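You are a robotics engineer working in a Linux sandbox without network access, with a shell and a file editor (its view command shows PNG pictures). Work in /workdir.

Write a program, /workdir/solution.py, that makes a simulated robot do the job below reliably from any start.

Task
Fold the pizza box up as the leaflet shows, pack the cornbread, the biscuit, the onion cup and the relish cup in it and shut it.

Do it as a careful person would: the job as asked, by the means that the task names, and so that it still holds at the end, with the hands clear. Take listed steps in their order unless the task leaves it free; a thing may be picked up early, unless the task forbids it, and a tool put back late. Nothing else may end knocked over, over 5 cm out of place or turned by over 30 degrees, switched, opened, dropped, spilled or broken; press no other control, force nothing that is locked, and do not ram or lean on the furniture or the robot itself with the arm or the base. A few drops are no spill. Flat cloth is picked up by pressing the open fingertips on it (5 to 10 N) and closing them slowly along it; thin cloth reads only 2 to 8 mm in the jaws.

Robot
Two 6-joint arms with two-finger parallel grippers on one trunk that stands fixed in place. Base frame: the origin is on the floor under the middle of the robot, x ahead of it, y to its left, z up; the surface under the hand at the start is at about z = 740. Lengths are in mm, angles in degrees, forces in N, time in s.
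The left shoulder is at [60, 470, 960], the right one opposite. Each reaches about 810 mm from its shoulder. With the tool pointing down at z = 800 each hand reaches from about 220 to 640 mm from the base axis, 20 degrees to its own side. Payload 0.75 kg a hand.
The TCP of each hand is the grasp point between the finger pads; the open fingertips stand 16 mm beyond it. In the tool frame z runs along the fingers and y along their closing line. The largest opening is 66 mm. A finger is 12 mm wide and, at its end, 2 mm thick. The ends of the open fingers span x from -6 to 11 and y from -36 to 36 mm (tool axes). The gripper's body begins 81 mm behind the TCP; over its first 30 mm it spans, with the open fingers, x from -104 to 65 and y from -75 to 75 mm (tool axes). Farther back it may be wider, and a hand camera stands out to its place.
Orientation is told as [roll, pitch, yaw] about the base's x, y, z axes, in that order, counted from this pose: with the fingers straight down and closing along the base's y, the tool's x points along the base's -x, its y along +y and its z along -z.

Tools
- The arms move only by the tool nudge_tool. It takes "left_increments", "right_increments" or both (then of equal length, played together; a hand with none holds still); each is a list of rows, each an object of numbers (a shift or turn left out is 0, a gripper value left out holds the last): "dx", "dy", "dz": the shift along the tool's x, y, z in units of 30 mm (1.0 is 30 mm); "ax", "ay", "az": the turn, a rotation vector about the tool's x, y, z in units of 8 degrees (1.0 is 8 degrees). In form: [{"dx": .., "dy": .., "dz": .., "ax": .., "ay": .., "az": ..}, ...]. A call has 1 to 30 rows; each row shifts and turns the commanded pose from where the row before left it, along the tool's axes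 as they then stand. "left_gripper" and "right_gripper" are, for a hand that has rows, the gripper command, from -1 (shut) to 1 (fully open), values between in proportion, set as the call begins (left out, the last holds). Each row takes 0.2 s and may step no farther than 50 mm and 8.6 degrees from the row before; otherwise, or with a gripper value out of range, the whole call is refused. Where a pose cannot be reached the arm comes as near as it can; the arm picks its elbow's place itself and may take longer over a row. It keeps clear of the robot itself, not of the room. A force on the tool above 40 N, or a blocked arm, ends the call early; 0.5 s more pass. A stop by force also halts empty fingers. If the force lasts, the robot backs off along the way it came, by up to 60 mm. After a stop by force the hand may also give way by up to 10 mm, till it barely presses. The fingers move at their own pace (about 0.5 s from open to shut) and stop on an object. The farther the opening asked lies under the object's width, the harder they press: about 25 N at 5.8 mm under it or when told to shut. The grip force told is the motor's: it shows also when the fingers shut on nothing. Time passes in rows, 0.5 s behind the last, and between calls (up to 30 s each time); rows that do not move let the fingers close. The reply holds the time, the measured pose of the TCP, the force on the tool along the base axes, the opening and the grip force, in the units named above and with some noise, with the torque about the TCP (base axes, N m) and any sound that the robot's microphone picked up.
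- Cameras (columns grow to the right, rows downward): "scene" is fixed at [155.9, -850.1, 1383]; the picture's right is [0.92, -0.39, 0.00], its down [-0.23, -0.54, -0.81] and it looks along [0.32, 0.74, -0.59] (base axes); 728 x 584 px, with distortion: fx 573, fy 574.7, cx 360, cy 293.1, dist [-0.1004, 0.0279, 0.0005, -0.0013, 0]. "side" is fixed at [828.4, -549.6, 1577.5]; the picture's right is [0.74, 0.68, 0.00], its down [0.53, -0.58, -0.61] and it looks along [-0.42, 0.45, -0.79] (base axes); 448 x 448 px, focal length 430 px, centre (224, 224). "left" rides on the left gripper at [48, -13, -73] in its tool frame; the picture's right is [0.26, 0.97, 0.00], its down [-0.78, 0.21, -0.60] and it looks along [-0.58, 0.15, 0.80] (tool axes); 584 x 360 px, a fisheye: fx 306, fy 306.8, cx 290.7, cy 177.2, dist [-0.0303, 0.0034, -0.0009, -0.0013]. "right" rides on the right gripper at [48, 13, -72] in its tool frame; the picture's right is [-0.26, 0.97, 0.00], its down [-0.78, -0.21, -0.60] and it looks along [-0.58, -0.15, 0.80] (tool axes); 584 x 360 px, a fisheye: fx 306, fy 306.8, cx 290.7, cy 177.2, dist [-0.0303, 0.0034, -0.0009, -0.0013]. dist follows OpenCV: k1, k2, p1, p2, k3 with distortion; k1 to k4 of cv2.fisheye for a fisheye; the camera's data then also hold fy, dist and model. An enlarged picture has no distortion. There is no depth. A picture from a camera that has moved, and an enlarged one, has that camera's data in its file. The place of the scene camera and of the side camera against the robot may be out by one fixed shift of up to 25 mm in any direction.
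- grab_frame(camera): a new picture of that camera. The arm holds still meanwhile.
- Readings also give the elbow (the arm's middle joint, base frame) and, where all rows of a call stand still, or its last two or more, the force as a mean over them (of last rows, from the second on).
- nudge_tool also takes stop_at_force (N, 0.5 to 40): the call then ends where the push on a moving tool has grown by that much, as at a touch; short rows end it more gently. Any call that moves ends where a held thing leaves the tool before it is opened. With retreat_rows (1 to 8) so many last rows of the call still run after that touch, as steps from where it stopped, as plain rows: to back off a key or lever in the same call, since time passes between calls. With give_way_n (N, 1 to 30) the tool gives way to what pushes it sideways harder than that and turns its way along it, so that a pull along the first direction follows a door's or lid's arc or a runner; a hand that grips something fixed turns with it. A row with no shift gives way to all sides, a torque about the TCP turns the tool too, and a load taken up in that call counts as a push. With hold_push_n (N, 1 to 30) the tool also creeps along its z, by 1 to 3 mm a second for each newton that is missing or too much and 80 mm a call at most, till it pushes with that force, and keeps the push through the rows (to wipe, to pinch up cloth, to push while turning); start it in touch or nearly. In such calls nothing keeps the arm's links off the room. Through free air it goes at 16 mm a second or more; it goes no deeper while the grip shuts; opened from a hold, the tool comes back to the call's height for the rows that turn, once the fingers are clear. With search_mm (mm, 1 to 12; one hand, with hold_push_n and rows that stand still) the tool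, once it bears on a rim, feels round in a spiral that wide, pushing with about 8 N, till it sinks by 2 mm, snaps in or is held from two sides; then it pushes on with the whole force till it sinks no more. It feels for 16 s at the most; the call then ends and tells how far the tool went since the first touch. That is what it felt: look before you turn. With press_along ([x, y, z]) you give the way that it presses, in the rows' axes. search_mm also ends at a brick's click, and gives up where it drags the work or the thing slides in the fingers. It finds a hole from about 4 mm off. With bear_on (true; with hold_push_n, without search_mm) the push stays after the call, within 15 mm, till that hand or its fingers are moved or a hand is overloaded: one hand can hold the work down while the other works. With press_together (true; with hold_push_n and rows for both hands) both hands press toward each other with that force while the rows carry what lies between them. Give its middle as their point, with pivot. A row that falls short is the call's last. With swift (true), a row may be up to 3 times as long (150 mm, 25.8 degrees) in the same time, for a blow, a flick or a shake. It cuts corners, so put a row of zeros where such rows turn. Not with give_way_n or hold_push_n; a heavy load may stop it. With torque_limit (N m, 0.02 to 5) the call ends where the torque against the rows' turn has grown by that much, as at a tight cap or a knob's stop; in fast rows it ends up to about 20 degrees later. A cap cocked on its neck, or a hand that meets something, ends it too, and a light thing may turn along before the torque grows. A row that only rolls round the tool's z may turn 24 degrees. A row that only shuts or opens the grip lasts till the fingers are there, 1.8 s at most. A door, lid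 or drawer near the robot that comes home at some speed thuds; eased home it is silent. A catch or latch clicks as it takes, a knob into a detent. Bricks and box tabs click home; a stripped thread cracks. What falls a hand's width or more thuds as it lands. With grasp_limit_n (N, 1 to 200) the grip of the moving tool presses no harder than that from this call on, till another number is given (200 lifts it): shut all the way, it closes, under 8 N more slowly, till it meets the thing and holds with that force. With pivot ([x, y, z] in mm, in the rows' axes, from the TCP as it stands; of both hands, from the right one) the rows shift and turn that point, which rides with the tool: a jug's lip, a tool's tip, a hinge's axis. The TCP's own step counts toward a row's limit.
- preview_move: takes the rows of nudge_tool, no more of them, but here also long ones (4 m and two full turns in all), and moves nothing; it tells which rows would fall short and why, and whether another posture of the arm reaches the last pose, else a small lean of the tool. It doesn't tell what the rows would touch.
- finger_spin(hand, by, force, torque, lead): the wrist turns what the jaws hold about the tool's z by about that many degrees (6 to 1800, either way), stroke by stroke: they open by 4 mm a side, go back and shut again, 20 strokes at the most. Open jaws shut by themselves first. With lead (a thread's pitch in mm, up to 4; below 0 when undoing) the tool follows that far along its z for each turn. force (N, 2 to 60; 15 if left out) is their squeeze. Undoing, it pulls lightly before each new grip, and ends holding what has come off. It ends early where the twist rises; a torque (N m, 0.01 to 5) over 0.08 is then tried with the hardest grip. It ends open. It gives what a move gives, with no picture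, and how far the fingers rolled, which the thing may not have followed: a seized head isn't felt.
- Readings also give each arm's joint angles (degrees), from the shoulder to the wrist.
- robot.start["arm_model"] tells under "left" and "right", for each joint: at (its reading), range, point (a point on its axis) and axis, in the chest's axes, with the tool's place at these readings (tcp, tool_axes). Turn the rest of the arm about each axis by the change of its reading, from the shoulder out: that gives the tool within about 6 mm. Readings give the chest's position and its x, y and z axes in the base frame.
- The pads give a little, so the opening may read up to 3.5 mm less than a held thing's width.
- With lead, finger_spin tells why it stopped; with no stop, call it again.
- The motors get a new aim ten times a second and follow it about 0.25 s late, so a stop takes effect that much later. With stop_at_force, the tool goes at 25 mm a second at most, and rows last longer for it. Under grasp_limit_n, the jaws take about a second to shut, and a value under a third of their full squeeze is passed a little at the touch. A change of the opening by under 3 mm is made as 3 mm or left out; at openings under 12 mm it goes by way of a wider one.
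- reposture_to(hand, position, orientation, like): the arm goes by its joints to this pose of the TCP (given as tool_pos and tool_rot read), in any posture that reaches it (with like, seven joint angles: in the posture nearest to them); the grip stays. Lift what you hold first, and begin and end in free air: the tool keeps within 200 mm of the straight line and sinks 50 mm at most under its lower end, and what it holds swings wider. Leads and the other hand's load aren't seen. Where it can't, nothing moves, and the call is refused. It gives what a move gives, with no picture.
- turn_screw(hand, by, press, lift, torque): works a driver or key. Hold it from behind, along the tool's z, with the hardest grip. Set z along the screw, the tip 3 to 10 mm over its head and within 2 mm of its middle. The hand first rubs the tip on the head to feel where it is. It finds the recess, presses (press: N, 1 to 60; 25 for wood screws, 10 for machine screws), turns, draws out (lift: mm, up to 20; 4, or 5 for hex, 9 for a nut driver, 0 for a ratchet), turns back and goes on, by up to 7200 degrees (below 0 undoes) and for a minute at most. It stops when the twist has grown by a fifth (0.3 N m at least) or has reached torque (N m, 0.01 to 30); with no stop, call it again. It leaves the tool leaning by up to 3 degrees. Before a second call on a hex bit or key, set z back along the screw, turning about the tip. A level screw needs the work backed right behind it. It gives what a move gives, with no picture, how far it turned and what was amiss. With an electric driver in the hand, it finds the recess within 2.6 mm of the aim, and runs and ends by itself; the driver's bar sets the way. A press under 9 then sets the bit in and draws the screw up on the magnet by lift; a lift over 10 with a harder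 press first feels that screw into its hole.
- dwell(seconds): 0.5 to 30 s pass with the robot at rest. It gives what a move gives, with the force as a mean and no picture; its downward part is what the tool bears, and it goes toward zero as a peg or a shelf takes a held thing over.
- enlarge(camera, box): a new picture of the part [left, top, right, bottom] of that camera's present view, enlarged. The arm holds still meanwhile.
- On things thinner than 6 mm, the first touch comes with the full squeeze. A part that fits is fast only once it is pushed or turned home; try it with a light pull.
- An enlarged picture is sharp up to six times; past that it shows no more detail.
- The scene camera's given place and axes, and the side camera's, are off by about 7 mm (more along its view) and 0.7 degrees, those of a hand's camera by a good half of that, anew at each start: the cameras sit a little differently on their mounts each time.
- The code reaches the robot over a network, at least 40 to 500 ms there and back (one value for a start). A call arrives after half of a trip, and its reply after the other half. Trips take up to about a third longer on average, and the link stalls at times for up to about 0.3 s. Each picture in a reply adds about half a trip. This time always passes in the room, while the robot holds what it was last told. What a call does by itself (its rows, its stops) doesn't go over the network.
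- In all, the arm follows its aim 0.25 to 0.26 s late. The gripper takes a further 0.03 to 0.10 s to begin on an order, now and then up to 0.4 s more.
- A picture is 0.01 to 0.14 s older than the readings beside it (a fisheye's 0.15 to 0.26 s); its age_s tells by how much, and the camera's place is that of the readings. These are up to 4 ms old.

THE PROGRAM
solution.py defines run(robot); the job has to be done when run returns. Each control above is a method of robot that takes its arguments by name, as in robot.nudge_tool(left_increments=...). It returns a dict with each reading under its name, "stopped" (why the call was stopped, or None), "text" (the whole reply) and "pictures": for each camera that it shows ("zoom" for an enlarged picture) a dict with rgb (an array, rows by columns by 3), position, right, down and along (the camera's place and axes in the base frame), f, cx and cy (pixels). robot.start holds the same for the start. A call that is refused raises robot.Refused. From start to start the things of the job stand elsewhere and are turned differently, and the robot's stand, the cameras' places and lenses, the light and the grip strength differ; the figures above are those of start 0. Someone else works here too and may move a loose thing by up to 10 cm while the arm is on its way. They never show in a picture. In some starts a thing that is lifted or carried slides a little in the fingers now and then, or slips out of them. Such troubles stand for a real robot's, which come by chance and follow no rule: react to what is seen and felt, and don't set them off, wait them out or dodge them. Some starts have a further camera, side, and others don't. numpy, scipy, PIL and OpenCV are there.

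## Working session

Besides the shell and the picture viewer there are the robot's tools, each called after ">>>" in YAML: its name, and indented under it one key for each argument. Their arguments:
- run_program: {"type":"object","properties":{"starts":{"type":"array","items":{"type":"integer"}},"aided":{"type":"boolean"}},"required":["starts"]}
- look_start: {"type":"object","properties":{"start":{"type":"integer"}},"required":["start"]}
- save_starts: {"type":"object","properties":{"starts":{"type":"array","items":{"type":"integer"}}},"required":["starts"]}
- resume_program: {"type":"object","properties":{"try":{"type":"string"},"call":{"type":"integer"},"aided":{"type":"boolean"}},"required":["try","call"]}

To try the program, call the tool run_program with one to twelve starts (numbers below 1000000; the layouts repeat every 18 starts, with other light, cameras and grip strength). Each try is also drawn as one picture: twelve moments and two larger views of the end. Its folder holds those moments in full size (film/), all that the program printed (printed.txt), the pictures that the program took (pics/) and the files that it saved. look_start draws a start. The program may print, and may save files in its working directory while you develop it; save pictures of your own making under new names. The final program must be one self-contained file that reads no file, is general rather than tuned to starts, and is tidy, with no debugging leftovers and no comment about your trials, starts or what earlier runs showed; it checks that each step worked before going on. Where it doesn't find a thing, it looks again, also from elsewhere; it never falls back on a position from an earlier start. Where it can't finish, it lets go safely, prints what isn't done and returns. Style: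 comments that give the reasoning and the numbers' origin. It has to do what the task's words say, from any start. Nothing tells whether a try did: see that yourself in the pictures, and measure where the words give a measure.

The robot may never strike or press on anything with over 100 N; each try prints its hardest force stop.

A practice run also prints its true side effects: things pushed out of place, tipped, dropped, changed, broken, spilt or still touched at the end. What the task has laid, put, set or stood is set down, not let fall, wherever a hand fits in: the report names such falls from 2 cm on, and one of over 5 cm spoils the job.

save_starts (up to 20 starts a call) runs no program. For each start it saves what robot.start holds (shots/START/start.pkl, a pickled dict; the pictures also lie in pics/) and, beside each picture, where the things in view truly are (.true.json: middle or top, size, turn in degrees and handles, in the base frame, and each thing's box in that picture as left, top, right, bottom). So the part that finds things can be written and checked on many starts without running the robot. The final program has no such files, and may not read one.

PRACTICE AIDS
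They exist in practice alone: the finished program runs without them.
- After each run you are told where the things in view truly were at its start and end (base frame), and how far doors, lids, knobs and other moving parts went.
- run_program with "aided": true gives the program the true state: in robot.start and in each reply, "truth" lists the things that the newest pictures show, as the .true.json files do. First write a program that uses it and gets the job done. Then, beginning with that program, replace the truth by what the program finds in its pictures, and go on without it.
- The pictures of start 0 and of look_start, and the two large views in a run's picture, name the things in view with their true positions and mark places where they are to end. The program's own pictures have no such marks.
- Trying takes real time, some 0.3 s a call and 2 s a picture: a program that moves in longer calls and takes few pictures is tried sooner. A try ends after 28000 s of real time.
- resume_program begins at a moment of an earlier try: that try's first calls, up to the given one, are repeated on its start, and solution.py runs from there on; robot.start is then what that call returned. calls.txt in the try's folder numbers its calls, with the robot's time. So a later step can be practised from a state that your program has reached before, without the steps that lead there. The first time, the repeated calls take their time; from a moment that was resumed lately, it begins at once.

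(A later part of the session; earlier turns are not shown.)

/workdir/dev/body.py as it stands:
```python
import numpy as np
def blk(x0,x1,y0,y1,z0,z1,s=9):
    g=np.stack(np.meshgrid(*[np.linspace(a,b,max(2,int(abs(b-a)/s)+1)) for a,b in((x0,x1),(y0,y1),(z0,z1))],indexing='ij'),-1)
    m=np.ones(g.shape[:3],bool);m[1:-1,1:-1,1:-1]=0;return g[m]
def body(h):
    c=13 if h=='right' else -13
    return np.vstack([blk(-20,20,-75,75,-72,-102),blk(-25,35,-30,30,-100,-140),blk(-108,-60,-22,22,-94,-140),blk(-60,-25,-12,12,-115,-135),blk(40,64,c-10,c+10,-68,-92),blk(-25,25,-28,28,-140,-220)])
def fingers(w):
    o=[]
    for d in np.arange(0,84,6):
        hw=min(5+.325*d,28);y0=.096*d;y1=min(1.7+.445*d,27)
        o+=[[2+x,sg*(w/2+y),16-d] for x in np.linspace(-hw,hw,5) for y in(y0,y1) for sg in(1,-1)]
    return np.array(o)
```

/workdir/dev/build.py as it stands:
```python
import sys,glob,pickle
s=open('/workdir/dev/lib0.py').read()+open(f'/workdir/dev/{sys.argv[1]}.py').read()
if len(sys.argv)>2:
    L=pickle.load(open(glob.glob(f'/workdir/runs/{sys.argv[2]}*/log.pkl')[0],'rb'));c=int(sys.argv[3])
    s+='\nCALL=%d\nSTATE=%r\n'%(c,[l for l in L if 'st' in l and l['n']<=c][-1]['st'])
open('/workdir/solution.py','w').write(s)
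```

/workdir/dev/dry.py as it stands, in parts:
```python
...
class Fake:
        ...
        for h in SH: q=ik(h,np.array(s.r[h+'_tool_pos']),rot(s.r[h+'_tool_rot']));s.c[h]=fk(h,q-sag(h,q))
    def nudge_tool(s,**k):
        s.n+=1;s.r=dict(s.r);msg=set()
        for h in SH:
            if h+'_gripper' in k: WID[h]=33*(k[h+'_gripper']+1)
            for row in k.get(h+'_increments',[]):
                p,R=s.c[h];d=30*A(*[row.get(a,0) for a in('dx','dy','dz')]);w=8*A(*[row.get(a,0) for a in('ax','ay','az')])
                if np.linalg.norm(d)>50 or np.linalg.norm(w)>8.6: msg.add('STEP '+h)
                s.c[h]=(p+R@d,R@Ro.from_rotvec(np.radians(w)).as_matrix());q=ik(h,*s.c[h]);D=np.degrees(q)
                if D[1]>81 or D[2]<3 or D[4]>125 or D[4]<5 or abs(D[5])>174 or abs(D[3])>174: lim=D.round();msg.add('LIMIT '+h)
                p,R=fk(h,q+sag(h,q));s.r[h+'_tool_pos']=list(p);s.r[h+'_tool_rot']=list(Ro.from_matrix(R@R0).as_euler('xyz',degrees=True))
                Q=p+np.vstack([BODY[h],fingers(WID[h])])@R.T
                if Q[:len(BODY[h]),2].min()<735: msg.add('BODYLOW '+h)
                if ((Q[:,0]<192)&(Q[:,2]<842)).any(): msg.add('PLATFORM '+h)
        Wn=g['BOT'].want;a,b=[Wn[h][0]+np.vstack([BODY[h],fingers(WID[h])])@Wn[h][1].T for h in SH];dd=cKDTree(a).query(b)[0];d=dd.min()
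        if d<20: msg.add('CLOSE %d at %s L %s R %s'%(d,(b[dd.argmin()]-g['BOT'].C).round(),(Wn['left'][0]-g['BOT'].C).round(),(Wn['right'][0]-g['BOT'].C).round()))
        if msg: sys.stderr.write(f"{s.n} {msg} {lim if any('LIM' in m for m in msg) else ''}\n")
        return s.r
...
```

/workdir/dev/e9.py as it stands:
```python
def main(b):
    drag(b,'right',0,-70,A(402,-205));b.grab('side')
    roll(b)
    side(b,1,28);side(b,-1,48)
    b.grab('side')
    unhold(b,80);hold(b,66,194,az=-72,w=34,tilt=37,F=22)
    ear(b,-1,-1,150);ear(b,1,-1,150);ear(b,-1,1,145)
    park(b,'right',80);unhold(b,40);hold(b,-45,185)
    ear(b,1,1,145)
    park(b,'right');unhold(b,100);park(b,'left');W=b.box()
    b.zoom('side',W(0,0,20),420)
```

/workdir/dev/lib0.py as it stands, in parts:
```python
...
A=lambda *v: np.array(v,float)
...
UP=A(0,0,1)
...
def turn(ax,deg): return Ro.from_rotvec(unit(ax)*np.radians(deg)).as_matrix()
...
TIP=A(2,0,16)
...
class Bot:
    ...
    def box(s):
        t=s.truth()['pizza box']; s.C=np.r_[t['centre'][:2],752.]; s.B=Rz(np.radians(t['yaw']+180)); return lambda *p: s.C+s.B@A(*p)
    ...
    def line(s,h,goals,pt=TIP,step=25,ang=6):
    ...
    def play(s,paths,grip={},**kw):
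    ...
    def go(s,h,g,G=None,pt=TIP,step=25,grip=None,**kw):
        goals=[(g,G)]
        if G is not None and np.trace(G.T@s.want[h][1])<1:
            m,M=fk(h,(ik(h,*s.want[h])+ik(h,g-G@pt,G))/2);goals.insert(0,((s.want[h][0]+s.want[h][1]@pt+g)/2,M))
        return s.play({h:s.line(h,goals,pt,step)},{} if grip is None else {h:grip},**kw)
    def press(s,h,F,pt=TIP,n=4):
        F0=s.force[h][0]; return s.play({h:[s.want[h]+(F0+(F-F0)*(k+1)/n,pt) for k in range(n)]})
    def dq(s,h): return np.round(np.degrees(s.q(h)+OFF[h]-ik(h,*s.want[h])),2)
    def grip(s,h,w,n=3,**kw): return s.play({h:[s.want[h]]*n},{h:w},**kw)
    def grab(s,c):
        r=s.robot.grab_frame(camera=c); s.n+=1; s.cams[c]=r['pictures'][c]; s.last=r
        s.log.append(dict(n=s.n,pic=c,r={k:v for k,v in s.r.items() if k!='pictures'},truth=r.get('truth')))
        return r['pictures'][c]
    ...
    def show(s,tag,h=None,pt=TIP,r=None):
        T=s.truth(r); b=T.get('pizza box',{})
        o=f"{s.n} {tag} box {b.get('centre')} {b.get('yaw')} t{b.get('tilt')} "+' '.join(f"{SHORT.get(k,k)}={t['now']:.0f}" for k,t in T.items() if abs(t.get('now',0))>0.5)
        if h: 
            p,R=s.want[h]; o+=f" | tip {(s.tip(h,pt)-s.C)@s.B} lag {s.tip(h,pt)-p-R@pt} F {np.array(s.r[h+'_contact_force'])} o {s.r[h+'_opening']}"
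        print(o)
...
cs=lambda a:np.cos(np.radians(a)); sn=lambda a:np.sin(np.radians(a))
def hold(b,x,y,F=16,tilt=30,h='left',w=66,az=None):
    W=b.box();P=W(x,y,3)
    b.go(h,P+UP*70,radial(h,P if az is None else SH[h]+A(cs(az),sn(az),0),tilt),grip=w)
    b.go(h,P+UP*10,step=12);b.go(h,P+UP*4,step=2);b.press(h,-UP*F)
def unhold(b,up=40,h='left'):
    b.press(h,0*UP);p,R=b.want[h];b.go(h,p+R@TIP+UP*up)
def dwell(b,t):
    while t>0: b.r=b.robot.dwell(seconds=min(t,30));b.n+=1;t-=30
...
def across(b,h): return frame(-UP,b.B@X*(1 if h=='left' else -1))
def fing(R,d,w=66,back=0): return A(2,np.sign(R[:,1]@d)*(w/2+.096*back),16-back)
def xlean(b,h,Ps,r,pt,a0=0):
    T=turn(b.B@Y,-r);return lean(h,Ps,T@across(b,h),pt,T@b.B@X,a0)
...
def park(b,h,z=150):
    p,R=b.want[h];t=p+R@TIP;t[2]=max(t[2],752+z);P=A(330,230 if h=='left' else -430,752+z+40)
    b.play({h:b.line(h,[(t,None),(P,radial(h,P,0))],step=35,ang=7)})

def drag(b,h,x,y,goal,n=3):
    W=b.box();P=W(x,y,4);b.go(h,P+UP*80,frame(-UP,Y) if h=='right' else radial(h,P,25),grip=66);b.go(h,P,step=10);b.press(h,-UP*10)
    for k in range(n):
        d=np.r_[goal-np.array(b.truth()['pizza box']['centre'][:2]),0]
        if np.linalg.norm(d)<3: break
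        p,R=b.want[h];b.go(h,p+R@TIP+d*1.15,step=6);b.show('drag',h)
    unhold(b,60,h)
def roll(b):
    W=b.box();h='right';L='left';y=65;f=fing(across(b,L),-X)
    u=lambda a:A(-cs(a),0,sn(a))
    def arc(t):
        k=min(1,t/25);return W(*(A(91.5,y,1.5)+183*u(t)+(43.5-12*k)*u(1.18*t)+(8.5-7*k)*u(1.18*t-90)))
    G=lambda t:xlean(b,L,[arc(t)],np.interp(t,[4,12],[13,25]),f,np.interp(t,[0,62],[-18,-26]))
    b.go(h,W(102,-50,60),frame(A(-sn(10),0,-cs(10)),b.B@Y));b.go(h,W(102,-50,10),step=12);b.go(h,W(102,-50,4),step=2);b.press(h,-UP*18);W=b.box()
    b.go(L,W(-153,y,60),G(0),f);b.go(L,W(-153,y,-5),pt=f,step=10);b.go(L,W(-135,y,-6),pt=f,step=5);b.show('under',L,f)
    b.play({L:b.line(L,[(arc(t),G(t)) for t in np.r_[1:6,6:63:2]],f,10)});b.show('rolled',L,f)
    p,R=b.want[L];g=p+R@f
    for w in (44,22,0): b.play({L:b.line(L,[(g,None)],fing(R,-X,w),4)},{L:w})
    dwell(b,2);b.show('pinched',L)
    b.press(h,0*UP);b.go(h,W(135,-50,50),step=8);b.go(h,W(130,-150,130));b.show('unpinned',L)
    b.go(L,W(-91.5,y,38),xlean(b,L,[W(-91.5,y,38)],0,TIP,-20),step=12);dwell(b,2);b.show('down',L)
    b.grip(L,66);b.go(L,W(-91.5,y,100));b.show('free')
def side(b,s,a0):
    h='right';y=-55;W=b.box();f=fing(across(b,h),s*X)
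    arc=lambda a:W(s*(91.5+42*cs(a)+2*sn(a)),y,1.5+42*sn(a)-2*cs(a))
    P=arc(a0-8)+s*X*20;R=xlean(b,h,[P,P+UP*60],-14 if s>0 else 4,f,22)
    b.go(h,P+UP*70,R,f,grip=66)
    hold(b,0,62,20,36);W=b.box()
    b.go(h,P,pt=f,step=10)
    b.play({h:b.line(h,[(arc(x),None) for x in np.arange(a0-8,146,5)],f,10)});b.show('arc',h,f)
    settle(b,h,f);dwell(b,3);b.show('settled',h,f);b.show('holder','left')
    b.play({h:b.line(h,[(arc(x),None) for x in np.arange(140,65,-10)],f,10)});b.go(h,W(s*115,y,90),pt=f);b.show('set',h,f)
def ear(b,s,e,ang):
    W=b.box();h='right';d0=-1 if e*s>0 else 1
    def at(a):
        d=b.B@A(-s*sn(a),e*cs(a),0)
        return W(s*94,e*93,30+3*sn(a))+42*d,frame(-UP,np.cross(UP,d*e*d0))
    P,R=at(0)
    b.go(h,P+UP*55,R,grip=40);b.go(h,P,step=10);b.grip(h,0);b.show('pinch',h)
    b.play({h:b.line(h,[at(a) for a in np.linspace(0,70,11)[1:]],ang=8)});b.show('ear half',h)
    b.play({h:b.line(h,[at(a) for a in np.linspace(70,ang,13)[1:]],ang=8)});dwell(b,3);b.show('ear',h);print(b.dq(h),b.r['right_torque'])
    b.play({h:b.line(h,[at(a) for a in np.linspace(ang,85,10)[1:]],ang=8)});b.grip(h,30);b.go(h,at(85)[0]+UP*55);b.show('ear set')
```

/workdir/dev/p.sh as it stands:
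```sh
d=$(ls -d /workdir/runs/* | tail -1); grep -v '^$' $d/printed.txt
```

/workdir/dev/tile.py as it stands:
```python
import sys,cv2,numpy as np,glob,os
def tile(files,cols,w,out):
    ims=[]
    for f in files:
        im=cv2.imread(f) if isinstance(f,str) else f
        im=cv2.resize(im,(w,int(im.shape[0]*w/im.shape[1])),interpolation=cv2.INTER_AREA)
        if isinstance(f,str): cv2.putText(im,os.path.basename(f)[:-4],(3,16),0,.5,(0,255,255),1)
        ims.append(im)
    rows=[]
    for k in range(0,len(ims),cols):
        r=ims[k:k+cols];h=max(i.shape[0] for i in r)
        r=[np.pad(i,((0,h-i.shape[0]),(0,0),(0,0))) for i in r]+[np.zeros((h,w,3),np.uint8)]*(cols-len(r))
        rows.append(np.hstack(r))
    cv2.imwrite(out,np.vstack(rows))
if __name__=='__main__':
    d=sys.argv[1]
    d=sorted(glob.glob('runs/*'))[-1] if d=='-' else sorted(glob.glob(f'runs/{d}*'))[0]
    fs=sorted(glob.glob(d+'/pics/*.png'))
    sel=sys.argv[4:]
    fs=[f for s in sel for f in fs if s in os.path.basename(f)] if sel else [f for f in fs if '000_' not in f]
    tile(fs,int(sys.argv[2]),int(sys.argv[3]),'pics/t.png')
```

View /workdir/pics/t.png

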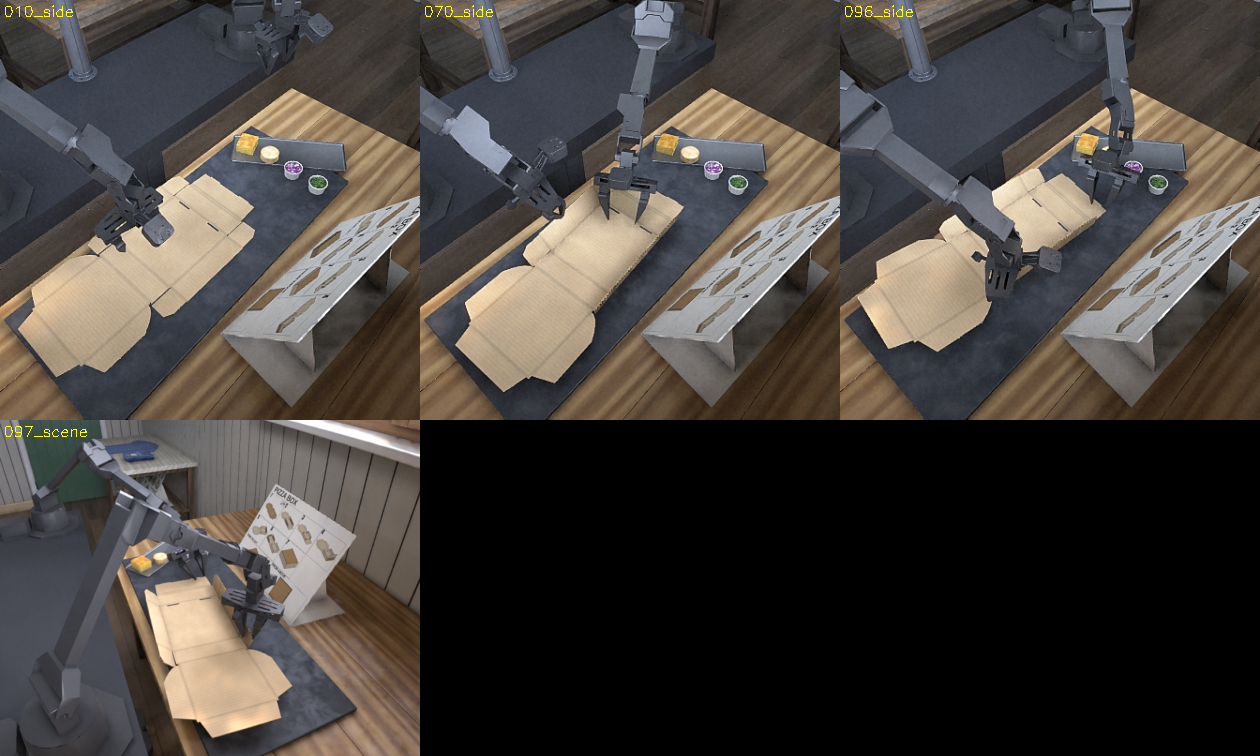

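```bash
cd /workdir
python3 - <<'E'
s=open('dev/lib0.py').read()
s=s.replace("np.r_[1:6,6:63:2]","np.r_[1:6,6:55:2]")
s=s.replace("""    b.grip(L,66);b.go(L,W(-91.5,y,100));b.show('free')""","""    b.go(L,W(-113,y,32),xlean(b,L,[W(-113,y,32)],25,TIP,-20),step=8);b.grip(L,66);b.go(L,W(-113,y+40,120));b.show('free')
    W=b.box();b.go(h,W(0,-143,80),across(b,h));b.go(h,W(0,-143,4),step=8);b.press(h,-UP*8);dwell(b,3);unhold(b,90,h);b.show('flat');b.grab('side')""")
s=s.replace("W(s*94,e*93,30+3*sn(a))","W(s*94,e*93,30+5*min(1,a/7)+2*sn(a))")
open('dev/lib0.py','w').write(s)
E
python3 dev/build.py e9; python3 dev/dry.py 0 402 -205
```

```text
dry ok12 {'PLATFORM left'} 
13 {'PLATFORM left'} 
22 {'PLATFORM left'} 
23 {'PLATFORM left'} 
80 {'CLOSE 10 at [ 38. 166. 165.] L [ 60. 203.  21.] R [-55. 107.  53.]'} 
95 {'CLOSE 19 at [  2. 150. 145.] L [-51. 190.  22.] R [ 55. 108.  53.]'} 
```

>>> run_program:
  starts: [0]
  aided: true

```text
start 0: the program ran to its end; ended at 249 s after 114 calls; force stops 0; side effects: none; picture: runs/022_start0/film.png
truly, at the start (base frame, mm): pizza box middle [452.0, -150.0, 753.0], turned -179.0 degrees; cornbread middle [334.0, 158.0, 770.0], turned -68.0 degrees; pizza box inside top [452.0, -151.0, 755.0], turned -179.0 degrees; biscuit middle [406.0, 170.0, 769.0], turned 103.0 degrees; onion cup middle [490.0, 164.0, 766.0], turned 91.0 degrees; relish cup middle [569.0, 165.0, 766.0], turned 91.0 degrees; sheet pan middle [435.0, 220.0, 757.0], turned 126.0 degrees; pizza box right side middle [334.0, -151.0, 753.0], turned to 0.0 degrees (shut 90.0, open 0.0); pizza box right front ear middle [333.0, -29.0, 753.0], turned to -0.0 degrees (shut 90.0, open 0.0); black packing board middle [453.0, -171.0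, 746.0], turned -89.0 degrees; pizza box front wall middle [451.0, -26.0, 753.0], turned to -0.0 degrees (shut 90.0, open 0.0); pizza box right back ear middle [336.0, -274.0, 753.0], turned to 0.0 degrees (shut 90.0, open 0.0); pizza box inner wall middle [450.0, 33.0, 753.0], turned to 0.0 degrees (shut 90.0, open 0.0); pizza box wall top middle [451.0, 3.0, 753.0], turned to -0.0 degrees (shut 90.0, open 0.0); pizza box back wall middle [454.0, -273.0, 753.0], turned to -0.0 degrees (shut 90.0, open 0.0); pizza box left side middle [570.0, -148.0, 753.0], turned to 0.0 degrees (shut 90.0, open 0.0)
truly, at the end (base frame, mm): pizza box middle [415.0, -207.0, 754.0], turned -173.0 degrees; cornbread middle [334.0, 159.0, 770.0], turned -68.0 degrees; pizza box inside top [415.0, -209.0, 755.0], turned -173.0 degrees; biscuit middle [406.0, 170.0, 769.0], turned 103.0 degrees; onion cup middle [490.0, 164.0, 766.0], turned 91.0 degrees; relish cup middle [569.0, 165.0, 766.0], turned 91.0 degrees; pizza box right lid wing middle [338.0, -463.0, 757.0], turned to 0.0 degrees (shut 90.0, open 0.0); pizza box right back ear middle [321.0, -342.0, 773.0], turned to -1.0 degrees (shut 90.0, open 0.0); sheet pan middle [435.0, 220.0, 757.0], turned 126.0 degrees; pizza box lid middle [444.0, -447.0, 757.0], turned to -2.5 degrees (shut 90.0, open 0.0); pizza box back wall middle [430.0, -330.0, 755.0], turned to 3.2 degrees (shut 90.0, open 0.0); pizza box lid flap middle [458.0, -559.0, 758.0], turned to 0.0 degrees (shut 90.0, open 0.0); pizza box left back ear middle [493.0, -295.0, 785.0], turned to 84.1 degrees (shut 90.0, open 0.0); pizza box right side middle [306.0, -221.0, 774.0], turned to 47.6 degrees (shut 90.0, open 0.0); pizza box left lid wing middle [552.0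, -437.0, 757.0], turned to 1.3 degrees (shut 90.0, open 0.0); pizza box inner wall middle [392.0, -26.0, 753.0], turned to 0.4 degrees (shut 90.0, open 0.0)
truly, parts that move: pizza box right side turns from 90 (shut) to 0 (open) degrees: 0 at the start, 0 to 96.8 on the way, 47.6 at the end; pizza box right front ear turns from 90 (shut) to 0 (open) degrees: -0 at the start, -4.5 to -0 on the way, -1 at the end; pizza box front wall turns from 90 (shut) to 0 (open) degrees: -0 at the start, -5.1 to 2 on the way, -1.1 at the end; pizza box right back ear turns from 90 (shut) to 0 (open) degrees: 0 at the start, -4.6 to 0 on the way, -1 at the end; pizza box inner wall turns from 90 (shut) to 0 (open) degrees: 0 at the start, 0 to 3 on the way, 0.4 at the end; pizza box wall top turns from 90 (shut) to 0 (open) degrees: -0 at the start, -0.1 to 1.8 on the way, 0.4 at the end; pizza box back wall turns from 90 (shut) to 0 (open) degrees: -0 at the start, -0 to 22.3 on the way, 3.2 at the end; pizza box left side turns from 90 (shut) to 0 (open) degrees: 0 at the start, 0 to 137.5 on the way, 80.1 at the end
```

```bash
cd /workdir && sh dev/p.sh | cut -c1-200 | tail -n +4; python3 dev/tile.py - 3 420
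```

```text
16 rolled box [437.0, -205.0, 824.0] 180.0 t50 fs=50 ns=7 fbe=1 bw=20 fw=2 | tip [-46.3  59.7 172.8] lag [-14.9  -5.3  -4.3] F [-12.   18.1  -3.1] o 66.0
20 pinched box [436.0, -204.0, 824.0] 180.0 t50 fs=50 ns=12 fbe=1 bw=21 fw=2 | tip [-37.1  63.2 165.3] lag [ -5.7  -1.8 -11.8] F [  9.6 -22.3   0.3] o 2.2
23 unpinned box [440.0, -203.0, 834.0] 179.0 t49 ns=13 bw=11 lid=2 fbe=1 fw=1 fwg=3 | tip [-36.4  64.  173.6] lag [-5.  -1.  -3.5] F [  3.6 -11.2   0.7] o 2.2
25 down box [406.0, -201.0, 761.0] -179.0 t3 ns=85 fw=1 fbe=1 fwg=2 bw=3 nbe=-2 | tip [-91.9  63.9  40.3] lag [-0.4 -1.1  2.3] F [-6.2 15.1  1.5] o 2.2
28 free box [394.0, -198.0, 753.0] -180.0 t0 fbe=1 ns=46 fwg=1 fw=1 bw=4 fs=26 lid=-2
34 flat box [394.0, -198.0, 753.0] -180.0 t0 bw=3 nbe=-1 lid=-2 fbe=1 ns=46 fwg=1
42 arc box [392.0, -198.0, 753.0] 180.0 t0 fbe=-3 fs=133 bw=2 ns=46 | tip [ 65.8 -60.5  32.6] lag [ 7.6 -5.5  5.3] F [10.7  0.7  1. ] o 66.0
45 settled box [392.0, -198.0, 753.0] 179.0 t0 fbe=-6 fs=138 bw=2 ffe=-6 ns=46 | tip [ 64.1 -60.2  30.7] lag [ 14.1 -11.9   8.9] F [10.4 -2.9  4. ] o 66.0
45 holder box [392.0, -198.0, 753.0] 179.0 t0 fbe=-6 fs=138 bw=2 ffe=-6 ns=46 | tip [-2.2 61.   7.6] lag [-2.2 -1.   0.6] F [-0.8  1.5 23. ] o 66.0
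47 set box [392.0, -198.0, 753.0] 180.0 t0 fs=80 fbe=-1 ffe=-1 ns=46 bw=2 | tip [112.3 -53.5  86.9] lag [-2.7  1.5 -3.1] F [-0.5 -0.7 -5.2] o 66.0
54 arc box [402.0, -200.0, 753.0] -177.0 t0 ns=97 nbe=-2 nfe=-2 bw=2 ffe=-1 fs=80 | tip [-78.3 -51.   24.7] lag [-20.2   3.7  -2.6] F [-18.3  -4.4  11.5] o 66.0
57 settled box [415.0, -198.0, 754.0] -172.0 t0 ns=96 nbe=-1 nfe=-2 bw=2 ffe=-1 fs=79 | tip [-61.6 -55.6  25.3] lag [-14.7   0.8  -5.2] F [-7.2 -0.8 -8.4] o 66.0
57 holder box [415.0, -198.0, 754.0] -172.0 t0 ns=96 nbe=-1 nfe=-2 bw=2 ffe=-1 fs=79 | tip [ 5.1 70.9  7.4] lag [4.9 6.9 0.4] F [-2.2  5.4 24.7] o 65.9
59 set box [415.0, -198.0, 753.0] -172.0 t0 ns=55 nfe=-1 nbe=-1 ffe=-1 fs=79 bw=2 | tip [-114.2  -56.9   89. ] lag [ 0.8 -1.9 -1. ] F [-0.3 -0.7 -5.4] o 66.0
69 pinch box [415.0, -203.0, 754.0] -172.0 t0 nbe=-1 ffe=-1 bw=2 ns=48 lid=-3 | tip [ -96.4 -136.2   28. ] lag [-2.2 -1.5 -2. ] F [-0.2  0.   2.3] o 0.0
70 ear half box [415.0, -203.0, 754.0] -172.0 t0 nbe=-1 bw=2 ffe=-1 ns=48 lid=-3 fbe=-1 | tip [ -56.2 -108.7   36. ] lag [-1.5 -1.6 -0.9] F [-6.4 -3.8  2. ] o 0.0
72 ear box [415.0, -203.0, 754.0] -172.0 t0 ns=48 nbe=-1 ffe=-1 bw=2 fs=79 fbe=-1 | tip [-73.3 -57.3  36.3] lag [-0.2 -0.7  0.3] F [ 6.   3.5 -3.4] o 0.0
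[ 0.  -0.1  0.1 -0.2  0.   0.3] [0.0, 0.11, -0.12]
75 ear set box [415.0, -203.0, 754.0] -172.0 t0 ffe=-1 nbe=-1 bw=2 ns=48 fbe=-1 lid=-3
78 pinch box [415.0, -203.0, 754.0] -172.0 t0 fbe=-1 ffe=-1 bw=2 fwg=1 fs=89 lid=-2 | tip [  93.4 -135.1   29.5] lag [-0.6 -0.1 -0.5] F [4.2 1.1 5.1] o 2.0
79 ear half box [415.0, -203.0, 756.0] -172.0 t1 fbe=69 iw=1 bw=2 wt=1 ffe=-1 fw=-1 fs=90 lid=-2 fwg=1 | tip [  52.9 -108.    33.4] lag [-1.5 -0.9 -3.5] F [11.1  4.9 -5.1] o 2.0
81 ear box [414.0, -203.0, 756.0] -172.0 t1 fbe=149 fs=89 iw=1 wt=1 ffe=-1 fw=-1 bw=2 nfe=-1 ns=48 | tip [ 70.7 -56.9  33. ] lag [-2.2 -0.6 -3. ] F [-6.7 -4.4  0.6] o 2.0
[ 0.1  0.2  0.3  0.  -0.  -0.2] [-0.11, -0.01, 0.08]
84 ear set box [415.0, -203.0, 754.0] -172.0 t0 fbe=84 ffe=-1 bw=3 fs=80 lid=-2 nbe=-1
87 pinch box [415.0, -202.0, 754.0] -172.0 t0 nfe=-1 ffe=-1 ns=48 fs=80 nbe=-1 | tip [-94.5 134.   27.8] lag [-0.3 -1.1 -2.2] F [0.7 1.9 2.9] o 0.0
88 ear half box [415.0, -202.0, 754.0] -172.0 t0 nfe=-1 ffe=-1 ns=48 fs=80 nbe=-1 | tip [-56.1 108.6  34.6] lag [-1.8  1.  -2.3] F [ 7.3  9.  -4. ] o 0.0
90 ear box [415.0, -202.0, 754.0] -172.0 t0 ns=48 nfe=-1 ffe=-1 fs=80 nbe=-1 bw=3 | tip [-71.5  59.5  34.6] lag [-1.7  0.7 -1.6] F [ 4.9  6.1 -3.5] o 0.0
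[ 0.2  0.4 -0.3  0.2  0.5 -0.3] [-0.07, 0.06, 0.12]
93 ear set box [415.0, -202.0, 754.0] -172.0 t0 ffe=-1 nfe=-1 ns=48 fs=80 fbe=84
103 pinch box [415.0, -205.0, 754.0] -173.0 t0 ffe=2 nfe=-1 fs=90 ns=48 fbe=84 | tip [ 91.8 133.5  26.5] lag [-2.  -1.8 -3.5] F [-11.5 -11.8   1.7] o 2.0
104 ear half box [415.0, -205.0, 755.0] -173.0 t0 ffe=70 iw=1 wt=1 fw=-2 nfe=-1 fs=88 ns=48 fbe=84 bw=3 | tip [ 53.9 106.3  29.7] lag [-0.5 -1.2 -7.2] F [12.1 10.8 -5.1] o 2.0
106 ear box [415.0, -205.0, 759.0] -173.0 t1 ffe=145 iw=3 fs=88 wt=2 fw=-4 nfe=-1 fbe=84 ns=48 bw=3 | tip [68.5 57.5 32.6] lag [-1.3 -1.3 -3.5] F [-8.9 -7.2  0.1] o 2.0
[ 0.1  0.5 -0.2 -0.3  0.4  0.5] [0.04, 0.02, -0.12]
109 ear set box [414.0, -206.0, 754.0] -173.0 t0 iw=1 ffe=83 fw=-2 nfe=-1 fs=80 ns=48 fbe=84 bw=3
```

View /workdir/pics/t.png

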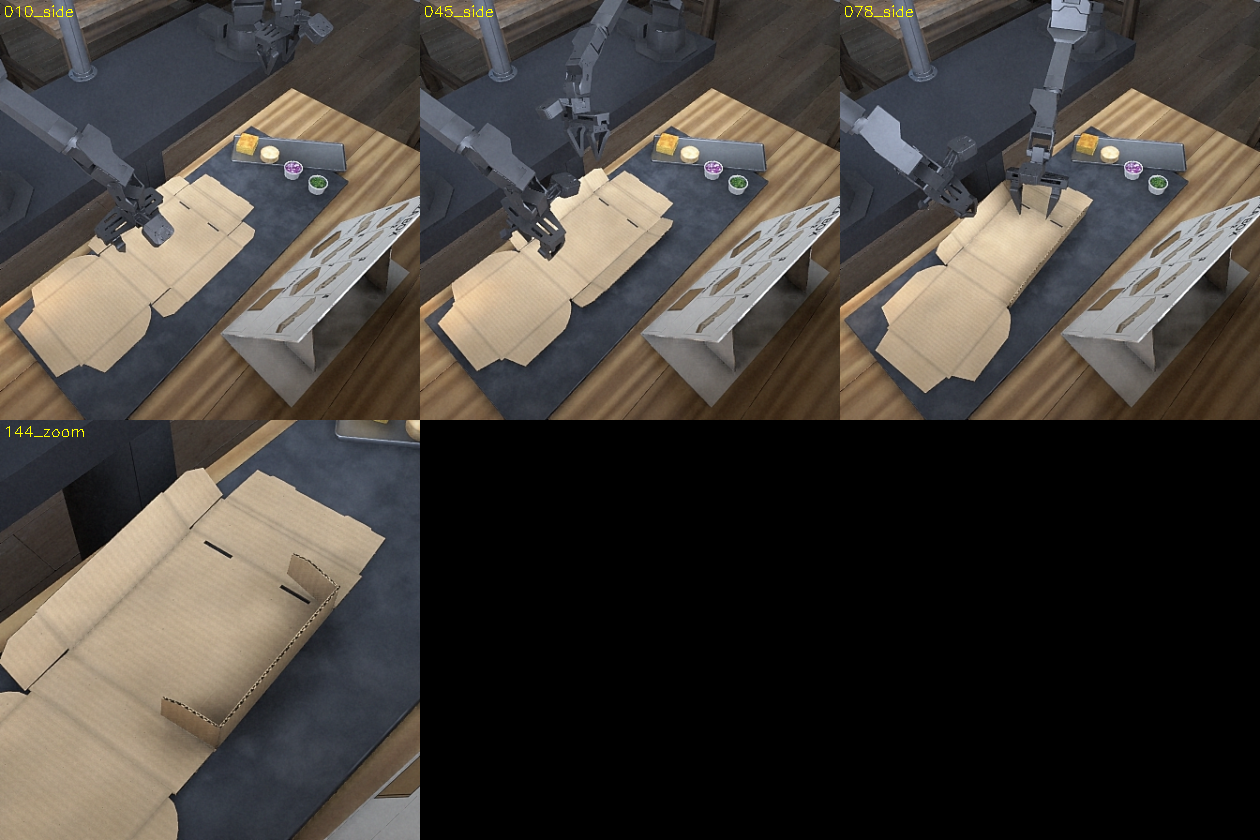

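```bash
cd /workdir
python3 - <<'E'
s=open('dev/lib0.py').read()
a=s.index('def side(b');c=s.index('def ear(b')
s=s[:a]+'''def side(b,s,a0):
    h='right';y=-40;W=b.box()
    at=lambda a,r=28:(W(s*(91.5+r*cs(a)),y,1.5+r*sn(a)),turn(b.B@Y,s*(90-a))@across(b,h))
    P,R=at(70);f=fing(R,s*X)
    E=W(s*(91.5+53.5*cs(a0)),y,1.5+53.5*sn(a0));g=E+R[:,2]*20+s*b.B@X*7
    R=xlean(b,h,[g,g+UP*60],-s*20,f)
    b.go(h,g+UP*60,R,f,grip=66);b.go(h,g,R,f,step=8);b.show('astride',h,f)
    b.grip(h,30);b.go(h,at(70,31)[0],R,step=4,grip=0);b.show('pinch',h)
    b.play({h:b.line(h,[at(a) for a in(80,90)])});b.grip(h,12);b.grip(h,0);b.show('regrip',h)
    b.play({h:b.line(h,[at(a) for a in range(95,141,5)])});dwell(b,3);b.show('over',h);print(b.dq(h))
    b.play({h:b.line(h,[at(a) for a in range(134,79,-6)])});b.grip(h,50);b.go(h,at(80)[0]+UP*70);b.show('set',h)
'''+s[c:]
open('dev/lib0.py','w').write(s)
s=open('dev/e9.py').read()
s=s.replace("    drag(b,'right',0,-70,A(402,-205));b.grab('side')\n    roll(b)\n","    b.box();park(b,'left')\n").replace("side(b,1,28);side(b,-1,48)","side(b,1,26);side(b,-1,46)").replace("unhold(b,80);hold","hold")
open('dev/e9.py','w').write(s)
E
python3 dev/build.py e9 022 35; python3 dev/dry.py 0 394 -198
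```

```text
dry ok9 {'LIMIT right'} [ 51.  68.  20. -38. 128.  36.]
13 {'LIMIT right'} [ 55.  67.   0. -14. 128.  47.]
14 {'LIMIT right'} [ 55.  72.   0. -11. 123.  49.]
15 {'LIMIT right'} [ 55.  72.   0. -11. 123.  49.]
16 {'LIMIT right'} [ 55.  73.   0. -11. 123.  50.]
17 {'LIMIT right'} [ 50.  70.   0.   2. 110.  50.]
18 {'LIMIT right'} [ 50.  70.   0.   2. 110.  50.]
19 {'LIMIT right'} [ 50.  70.   0.   2. 110.  50.]
21 {'LIMIT right'} [ 53.  71.   0.  -6. 117.  50.]
22 {'LIMIT right'} [ 53.  71.   0.  -6. 117.  50.]
23 {'LIMIT right'} [ 53.  65.   0.  -7. 122.  48.]
29 {'LIMIT right'} [  57.   63.    0.    1.  119. -162.]
33 {'LIMIT right'} [ 54.  41.  50.   1.  88. 177.]
42 {'LIMIT right'} [  38.   31.   67.    1.   82. -179.]
43 {'LIMIT right'} [ 40.  30.  67.   1.  83. 174.]
46 {'LIMIT right'} [ 40.  69.   0.   2. 110.  39.]
47 {'LIMIT right'} [ 40.  73.   0.   2. 106.  39.]
48 {'LIMIT right'} [ 40.  73.   0.   2. 106.  39.]
49 {'LIMIT right', 'CLOSE 10 at [ 38. 166. 165.] L [ 60. 203.  21.] R [-55. 107.  53.]'} [ 39.  71.   0.   1. 108. 108.]
50 {'LIMIT right'} [  43.   70.    0.    1.  109. -173.]
51 {'LIMIT right'} [ 39.  71.   0.   1. 108. 123.]
52 {'LIMIT right'} [ 39.  71.   0.   1. 108. 123.]
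53 {'LIMIT right'} [ 39.  66.   0.   0. 113. 123.]
54 {'LIMIT right'} [ 50.  61.   0.   1. 118. 134.]
61 {'LIMIT right'} [  26.   66.    0.    1.  113. -155.]
62 {'LIMIT right'} [  26.   71.    0.    2.  109. -154.]
63 {'LIMIT right'} [  26.   71.    0.    2.  109. -154.]
64 {'LIMIT right', 'CLOSE 19 at [  2. 150. 145.] L [-51. 190.  22.] R [ 55. 108.  53.]'} [ 30.  69.   0.   1. 110. 139.]
65 {'LIMIT right'} [ 32.  68.   0.   1. 112.  78.]
66 {'LIMIT right'} [ 31.  70.   0.   1. 110. 125.]
67 {'LIMIT right'} [ 31.  70.   0.   1. 110. 125.]
68 {'LIMIT right'} [ 31.  64.   0.  -0. 115. 125.]
69 {'LIMIT right'} [ 48.  54.   0.   1. 126. 135.]
```

```bash
cd /workdir && python3 - <<'E'
s=open('dev/dry.py').read()
s=s.replace("    def nudge_tool","""        if 'STATE' in g: s.c=pickle.loads(g['STATE'])[0]
    def nudge_tool""")
open('dev/dry.py','w').write(s)
E
python3 dev/dry.py 0 394 -198
```

```text
dry ok16 {'PLATFORM right'} 
49 {'CLOSE 10 at [ 38. 166. 165.] L [ 60. 203.  21.] R [-55. 107.  53.]'} 
64 {'CLOSE 19 at [  2. 150. 145.] L [-51. 190.  22.] R [ 55. 108.  53.]'} 
```

>>> resume_program:
  try: "022_start0"
  call: 35
  aided: true

```text
start 0: the program ran to its end; ended at 118 s after 23 calls; force stops 0; side effects: pz box right side is still touched; picture: runs/023_start0/film.png
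truly, at the start (base frame, mm): pizza box middle [452.0, -150.0, 753.0], turned -179.0 degrees; cornbread middle [334.0, 158.0, 770.0], turned -68.0 degrees; pizza box inside top [452.0, -151.0, 755.0], turned -179.0 degrees; biscuit middle [406.0, 170.0, 769.0], turned 103.0 degrees; onion cup middle [490.0, 164.0, 766.0], turned 91.0 degrees; relish cup middle [569.0, 165.0, 766.0], turned 91.0 degrees; sheet pan middle [435.0, 220.0, 757.0], turned 126.0 degrees; pizza box right side middle [334.0, -151.0, 753.0], turned to 0.0 degrees (shut 90.0, open 0.0); pizza box right front ear middle [333.0, -29.0, 753.0], turned to -0.0 degrees (shut 90.0, open 0.0); black packing board middle [453.0, -171.0, 746.0], turned -89.0 degrees; pizza box front wall middle [451.0, -26.0, 753.0], turned to -0.0 degrees (shut 90.0, open 0.0); pizza box right back ear middle [336.0, -274.0, 753.0], turned to 0.0 degrees (shut 90.0, open 0.0); pizza box inner wall middle [450.0, 33.0, 753.0], turned to 0.0 degrees (shut 90.0, open 0.0); pizza box wall top middle [451.0, 3.0, 753.0], turned to -0.0 degrees (shut 90.0, open 0.0); pizza box back wall middle [454.0, -273.0, 753.0], turned to -0.0 degrees (shut 90.0, open 0.0); pizza box left side middle [570.0, -148.0, 753.0], turned to 0.0 degrees (shut 90.0, open 0.0)
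truly, at the end (base frame, mm): pizza box middle [424.0, -193.0, 753.0], turned -178.0 degrees; cornbread middle [334.0, 158.0, 770.0], turned -68.0 degrees; pizza box inside top [424.0, -194.0, 755.0], turned -178.0 degrees; biscuit middle [406.0, 170.0, 769.0], turned 103.0 degrees; onion cup middle [490.0, 164.0, 766.0], turned 91.0 degrees; relish cup middle [569.0, 165.0, 766.0], turned 91.0 degrees; pizza box right side middle [310.0, -197.0, 769.0], turned to 34.5 degrees (shut 90.0, open 0.0); pizza box right back ear middle [314.0, -319.0, 768.0], turned to -0.9 degrees (shut 90.0, open 0.0); pizza box back wall middle [428.0, -316.0, 755.0], turned to 2.9 degrees (shut 90.0, open 0.0); pizza box right front ear middle [306.0, -74.0, 769.0], turned to -0.0 degrees (shut 90.0, open 0.0); black packing board middle [453.0, -171.0, 746.0], turned -89.0 degrees; pizza box right lid wing middle [324.0, -441.0, 756.0], turned to 0.0 degrees (shut 90.0, open 0.0); pizza box front wall middle [419.0, -69.0, 754.0], turned to 0.0 degrees (shut 90.0, open 0.0); sheet pan middle [435.0, 220.0, 757.0], turned 126.0 degrees; pizza box wall top middle [418.0, -40.0, 754.0], turned to -0.0 degrees (shut 90.0, open 0.0); pizza box lid middle [432.0, -434.0, 756.0], turned to -2.9 degrees (shut 90.0, open 0.0)
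truly, parts that move: pizza box right side turns from 90 (shut) to 0 (open) degrees: 0 at the start, 0 to 84.7 on the way, 34.5 at the end; pizza box right front ear turns from 90 (shut) to 0 (open) degrees: -0 at the start, -0 to -0 on the way, -0 at the end; pizza box front wall turns from 90 (shut) to 0 (open) degrees: -0 at the start, -0 to 2 on the way, 0 at the end; pizza box right back ear turns from 90 (shut) to 0 (open) degrees: 0 at the start, -1.5 to 0 on the way, -0.9 at the end; pizza box inner wall turns from 90 (shut) to 0 (open) degrees: 0 at the start, 0 to 0 on the way, -0 at the end; pizza box wall top turns from 90 (shut) to 0 (open) degrees: -0 at the start, -0 to -0 on the way, -0 at the end; pizza box back wall turns from 90 (shut) to 0 (open) degrees: -0 at the start, -0 to 22.3 on the way, 2.9 at the end; pizza box left side turns from 90 (shut) to 0 (open) degrees: 0 at the start, 0 to 52.2 on the way, 19.8 at the end
```

```bash
cd /workdir && sh dev/p.sh | cut -c1-200 | grep -v 'ear half'; python3 dev/tile.py - 3 420
```

```text
38 astride box [391.0, -200.0, 769.0] -178.0 t10 fs=15 fbe=1 bw=4 fwg=1 ns=46 | tip [140.2 -40.2   9.3] lag [ 0.5 -0.2  3.2] F [4.3 1.2 3.9] o 66.0
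40 pinch box [371.0, -199.0, 753.0] -179.0 t0 fs=20 fbe=1 bw=4 fwg=1 lid=-2 | tip [101.6 -40.6  26.7] lag [-0.5 -0.6 -3.9] F [15.3  6.5 -3.7] o 0.0
43 regrip box [371.0, -199.0, 753.0] -179.0 t0 fs=20 fbe=1 bw=4 fwg=1 ns=45 | tip [ 91.4 -40.7  28.1] lag [-0.1 -0.7 -1.4] F [-0.1 -0.4 -0.2] o 0.0
45 over box [371.0, -199.0, 753.0] -179.0 t0 fs=20 fbe=1 bw=4 ns=45 nbe=-1 fwg=1 | tip [ 68.2 -42.2  16.7] lag [-1.9 -2.2 -2.8] F [2.8 1.2 1.7] o 0.0
[ 0.1  0.3  0.2  0.5  0.2 -0.2]
48 set box [371.0, -199.0, 753.0] -179.0 t0 fs=20 fbe=1 bw=4 fwg=1 ns=45 | tip [ 97.1 -38.   93. ] lag [ 0.7  2.  -6.1] F [-1.  -1.  -4.1] o 49.7
50 astride box [371.0, -199.0, 753.0] -179.0 t0 ns=45 nbe=-1 bw=4 fs=20 | tip [-129.3  -39.9   19.1] lag [-0.5  0.1 -2.1] F [1.6 2.3 3. ] o 65.7
52 pinch box [393.0, -200.0, 753.0] 180.0 t0 ns=47 nbe=-1 bw=3 lid=-2 | tip [-98.8 -40.3  29.6] lag [ 3.3 -0.2 -1. ] F [3.9 2.3 4.6] o 6.4
55 regrip box [410.0, -196.0, 753.0] 180.0 t0 ns=48 nbe=-1 bw=3 lid=-3 | tip [-86.4 -37.   38.1] lag [5.  3.1 8.6] F [2.1 1.  0.5] o 4.6
  !! 56 stopped in row 4 (right hand): the held thing left the tool; the commanded pose is now the measured one [] None
56 abort box [424.0, -193.0, 753.0] -178.0 t0 ns=35 nbe=-1 bw=3 lid=-3
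```

View /workdir/pics/t.png

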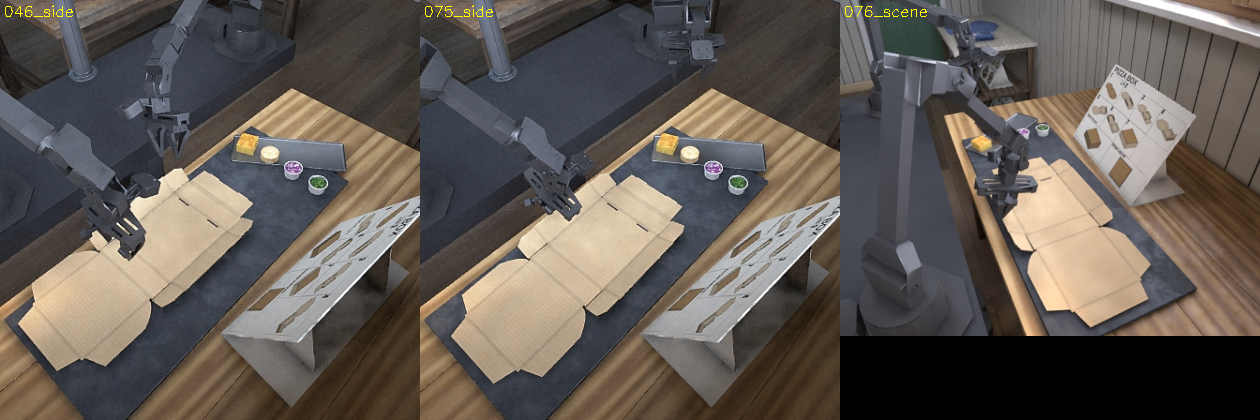

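```bash
cd /workdir
python3 - <<'E'
s=open('dev/lib0.py').read()
a=s.index('def side(b');c=s.index('def ear(b')
s=s[:a]+'''def side(b,s,a0):
    h='right';y=-60;W=b.box()
    G=lambda a,t=0:turn(b.B@Y,s*(90-a))@turn(b.B@X,t)@across(b,h)
    at=lambda a,r=31:W(s*(91.5+r*cs(a)),y,1.5+r*sn(a))
    f=fing(G(90),s*X,66,22);P=at(a0,53.5)+s*b.B@X*17;P[2]=max(P[2],752+25)
    b.go(h,P+UP*70,G(80,14),f,grip=66)
    hold(b,0,66,18,36);W=b.box()
    b.go(h,P,pt=f,step=8);b.show('astride',h,f)
    b.play({h:b.line(h,[(at(a,53.5),G(max(a,80),14)) for a in np.linspace(a0,93,12)],f,6)});b.show('upright',h,f)
    for w in (44,22,0): b.go(h,at(90),G(90,14),fing(G(90),s*X,w),4,w)
    b.show('pinch',h);unhold(b,30);b.go('left',W(-20,130,100))
    b.play({h:b.line(h,[(at(a),G(a,14)) for a in range(95,141,5)])});dwell(b,3);b.show('over',h);print(b.dq(h))
    b.play({h:b.line(h,[(at(a),G(a,14)) for a in range(134,79,-6)])});b.grip(h,50);b.go(h,at(80)+UP*70);b.show('set',h)
'''+s[c:]
open('dev/lib0.py','w').write(s)
E
python3 dev/build.py e9 022 35; python3 dev/dry.py 0 394 -198
```

```text
dry ok15 {'LIMIT right'} [ 27.  34. 110.  -3.   2. -62.]
16 {'LIMIT right'} [ 27.  35. 108.   8.   4. -74.]
61 {'CLOSE 10 at [ 38. 166. 165.] L [ 60. 203.  21.] R [-55. 107.  53.]'} 
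76 {'CLOSE 19 at [  2. 150. 145.] L [-51. 190.  22.] R [ 55. 108.  53.]'} 
```

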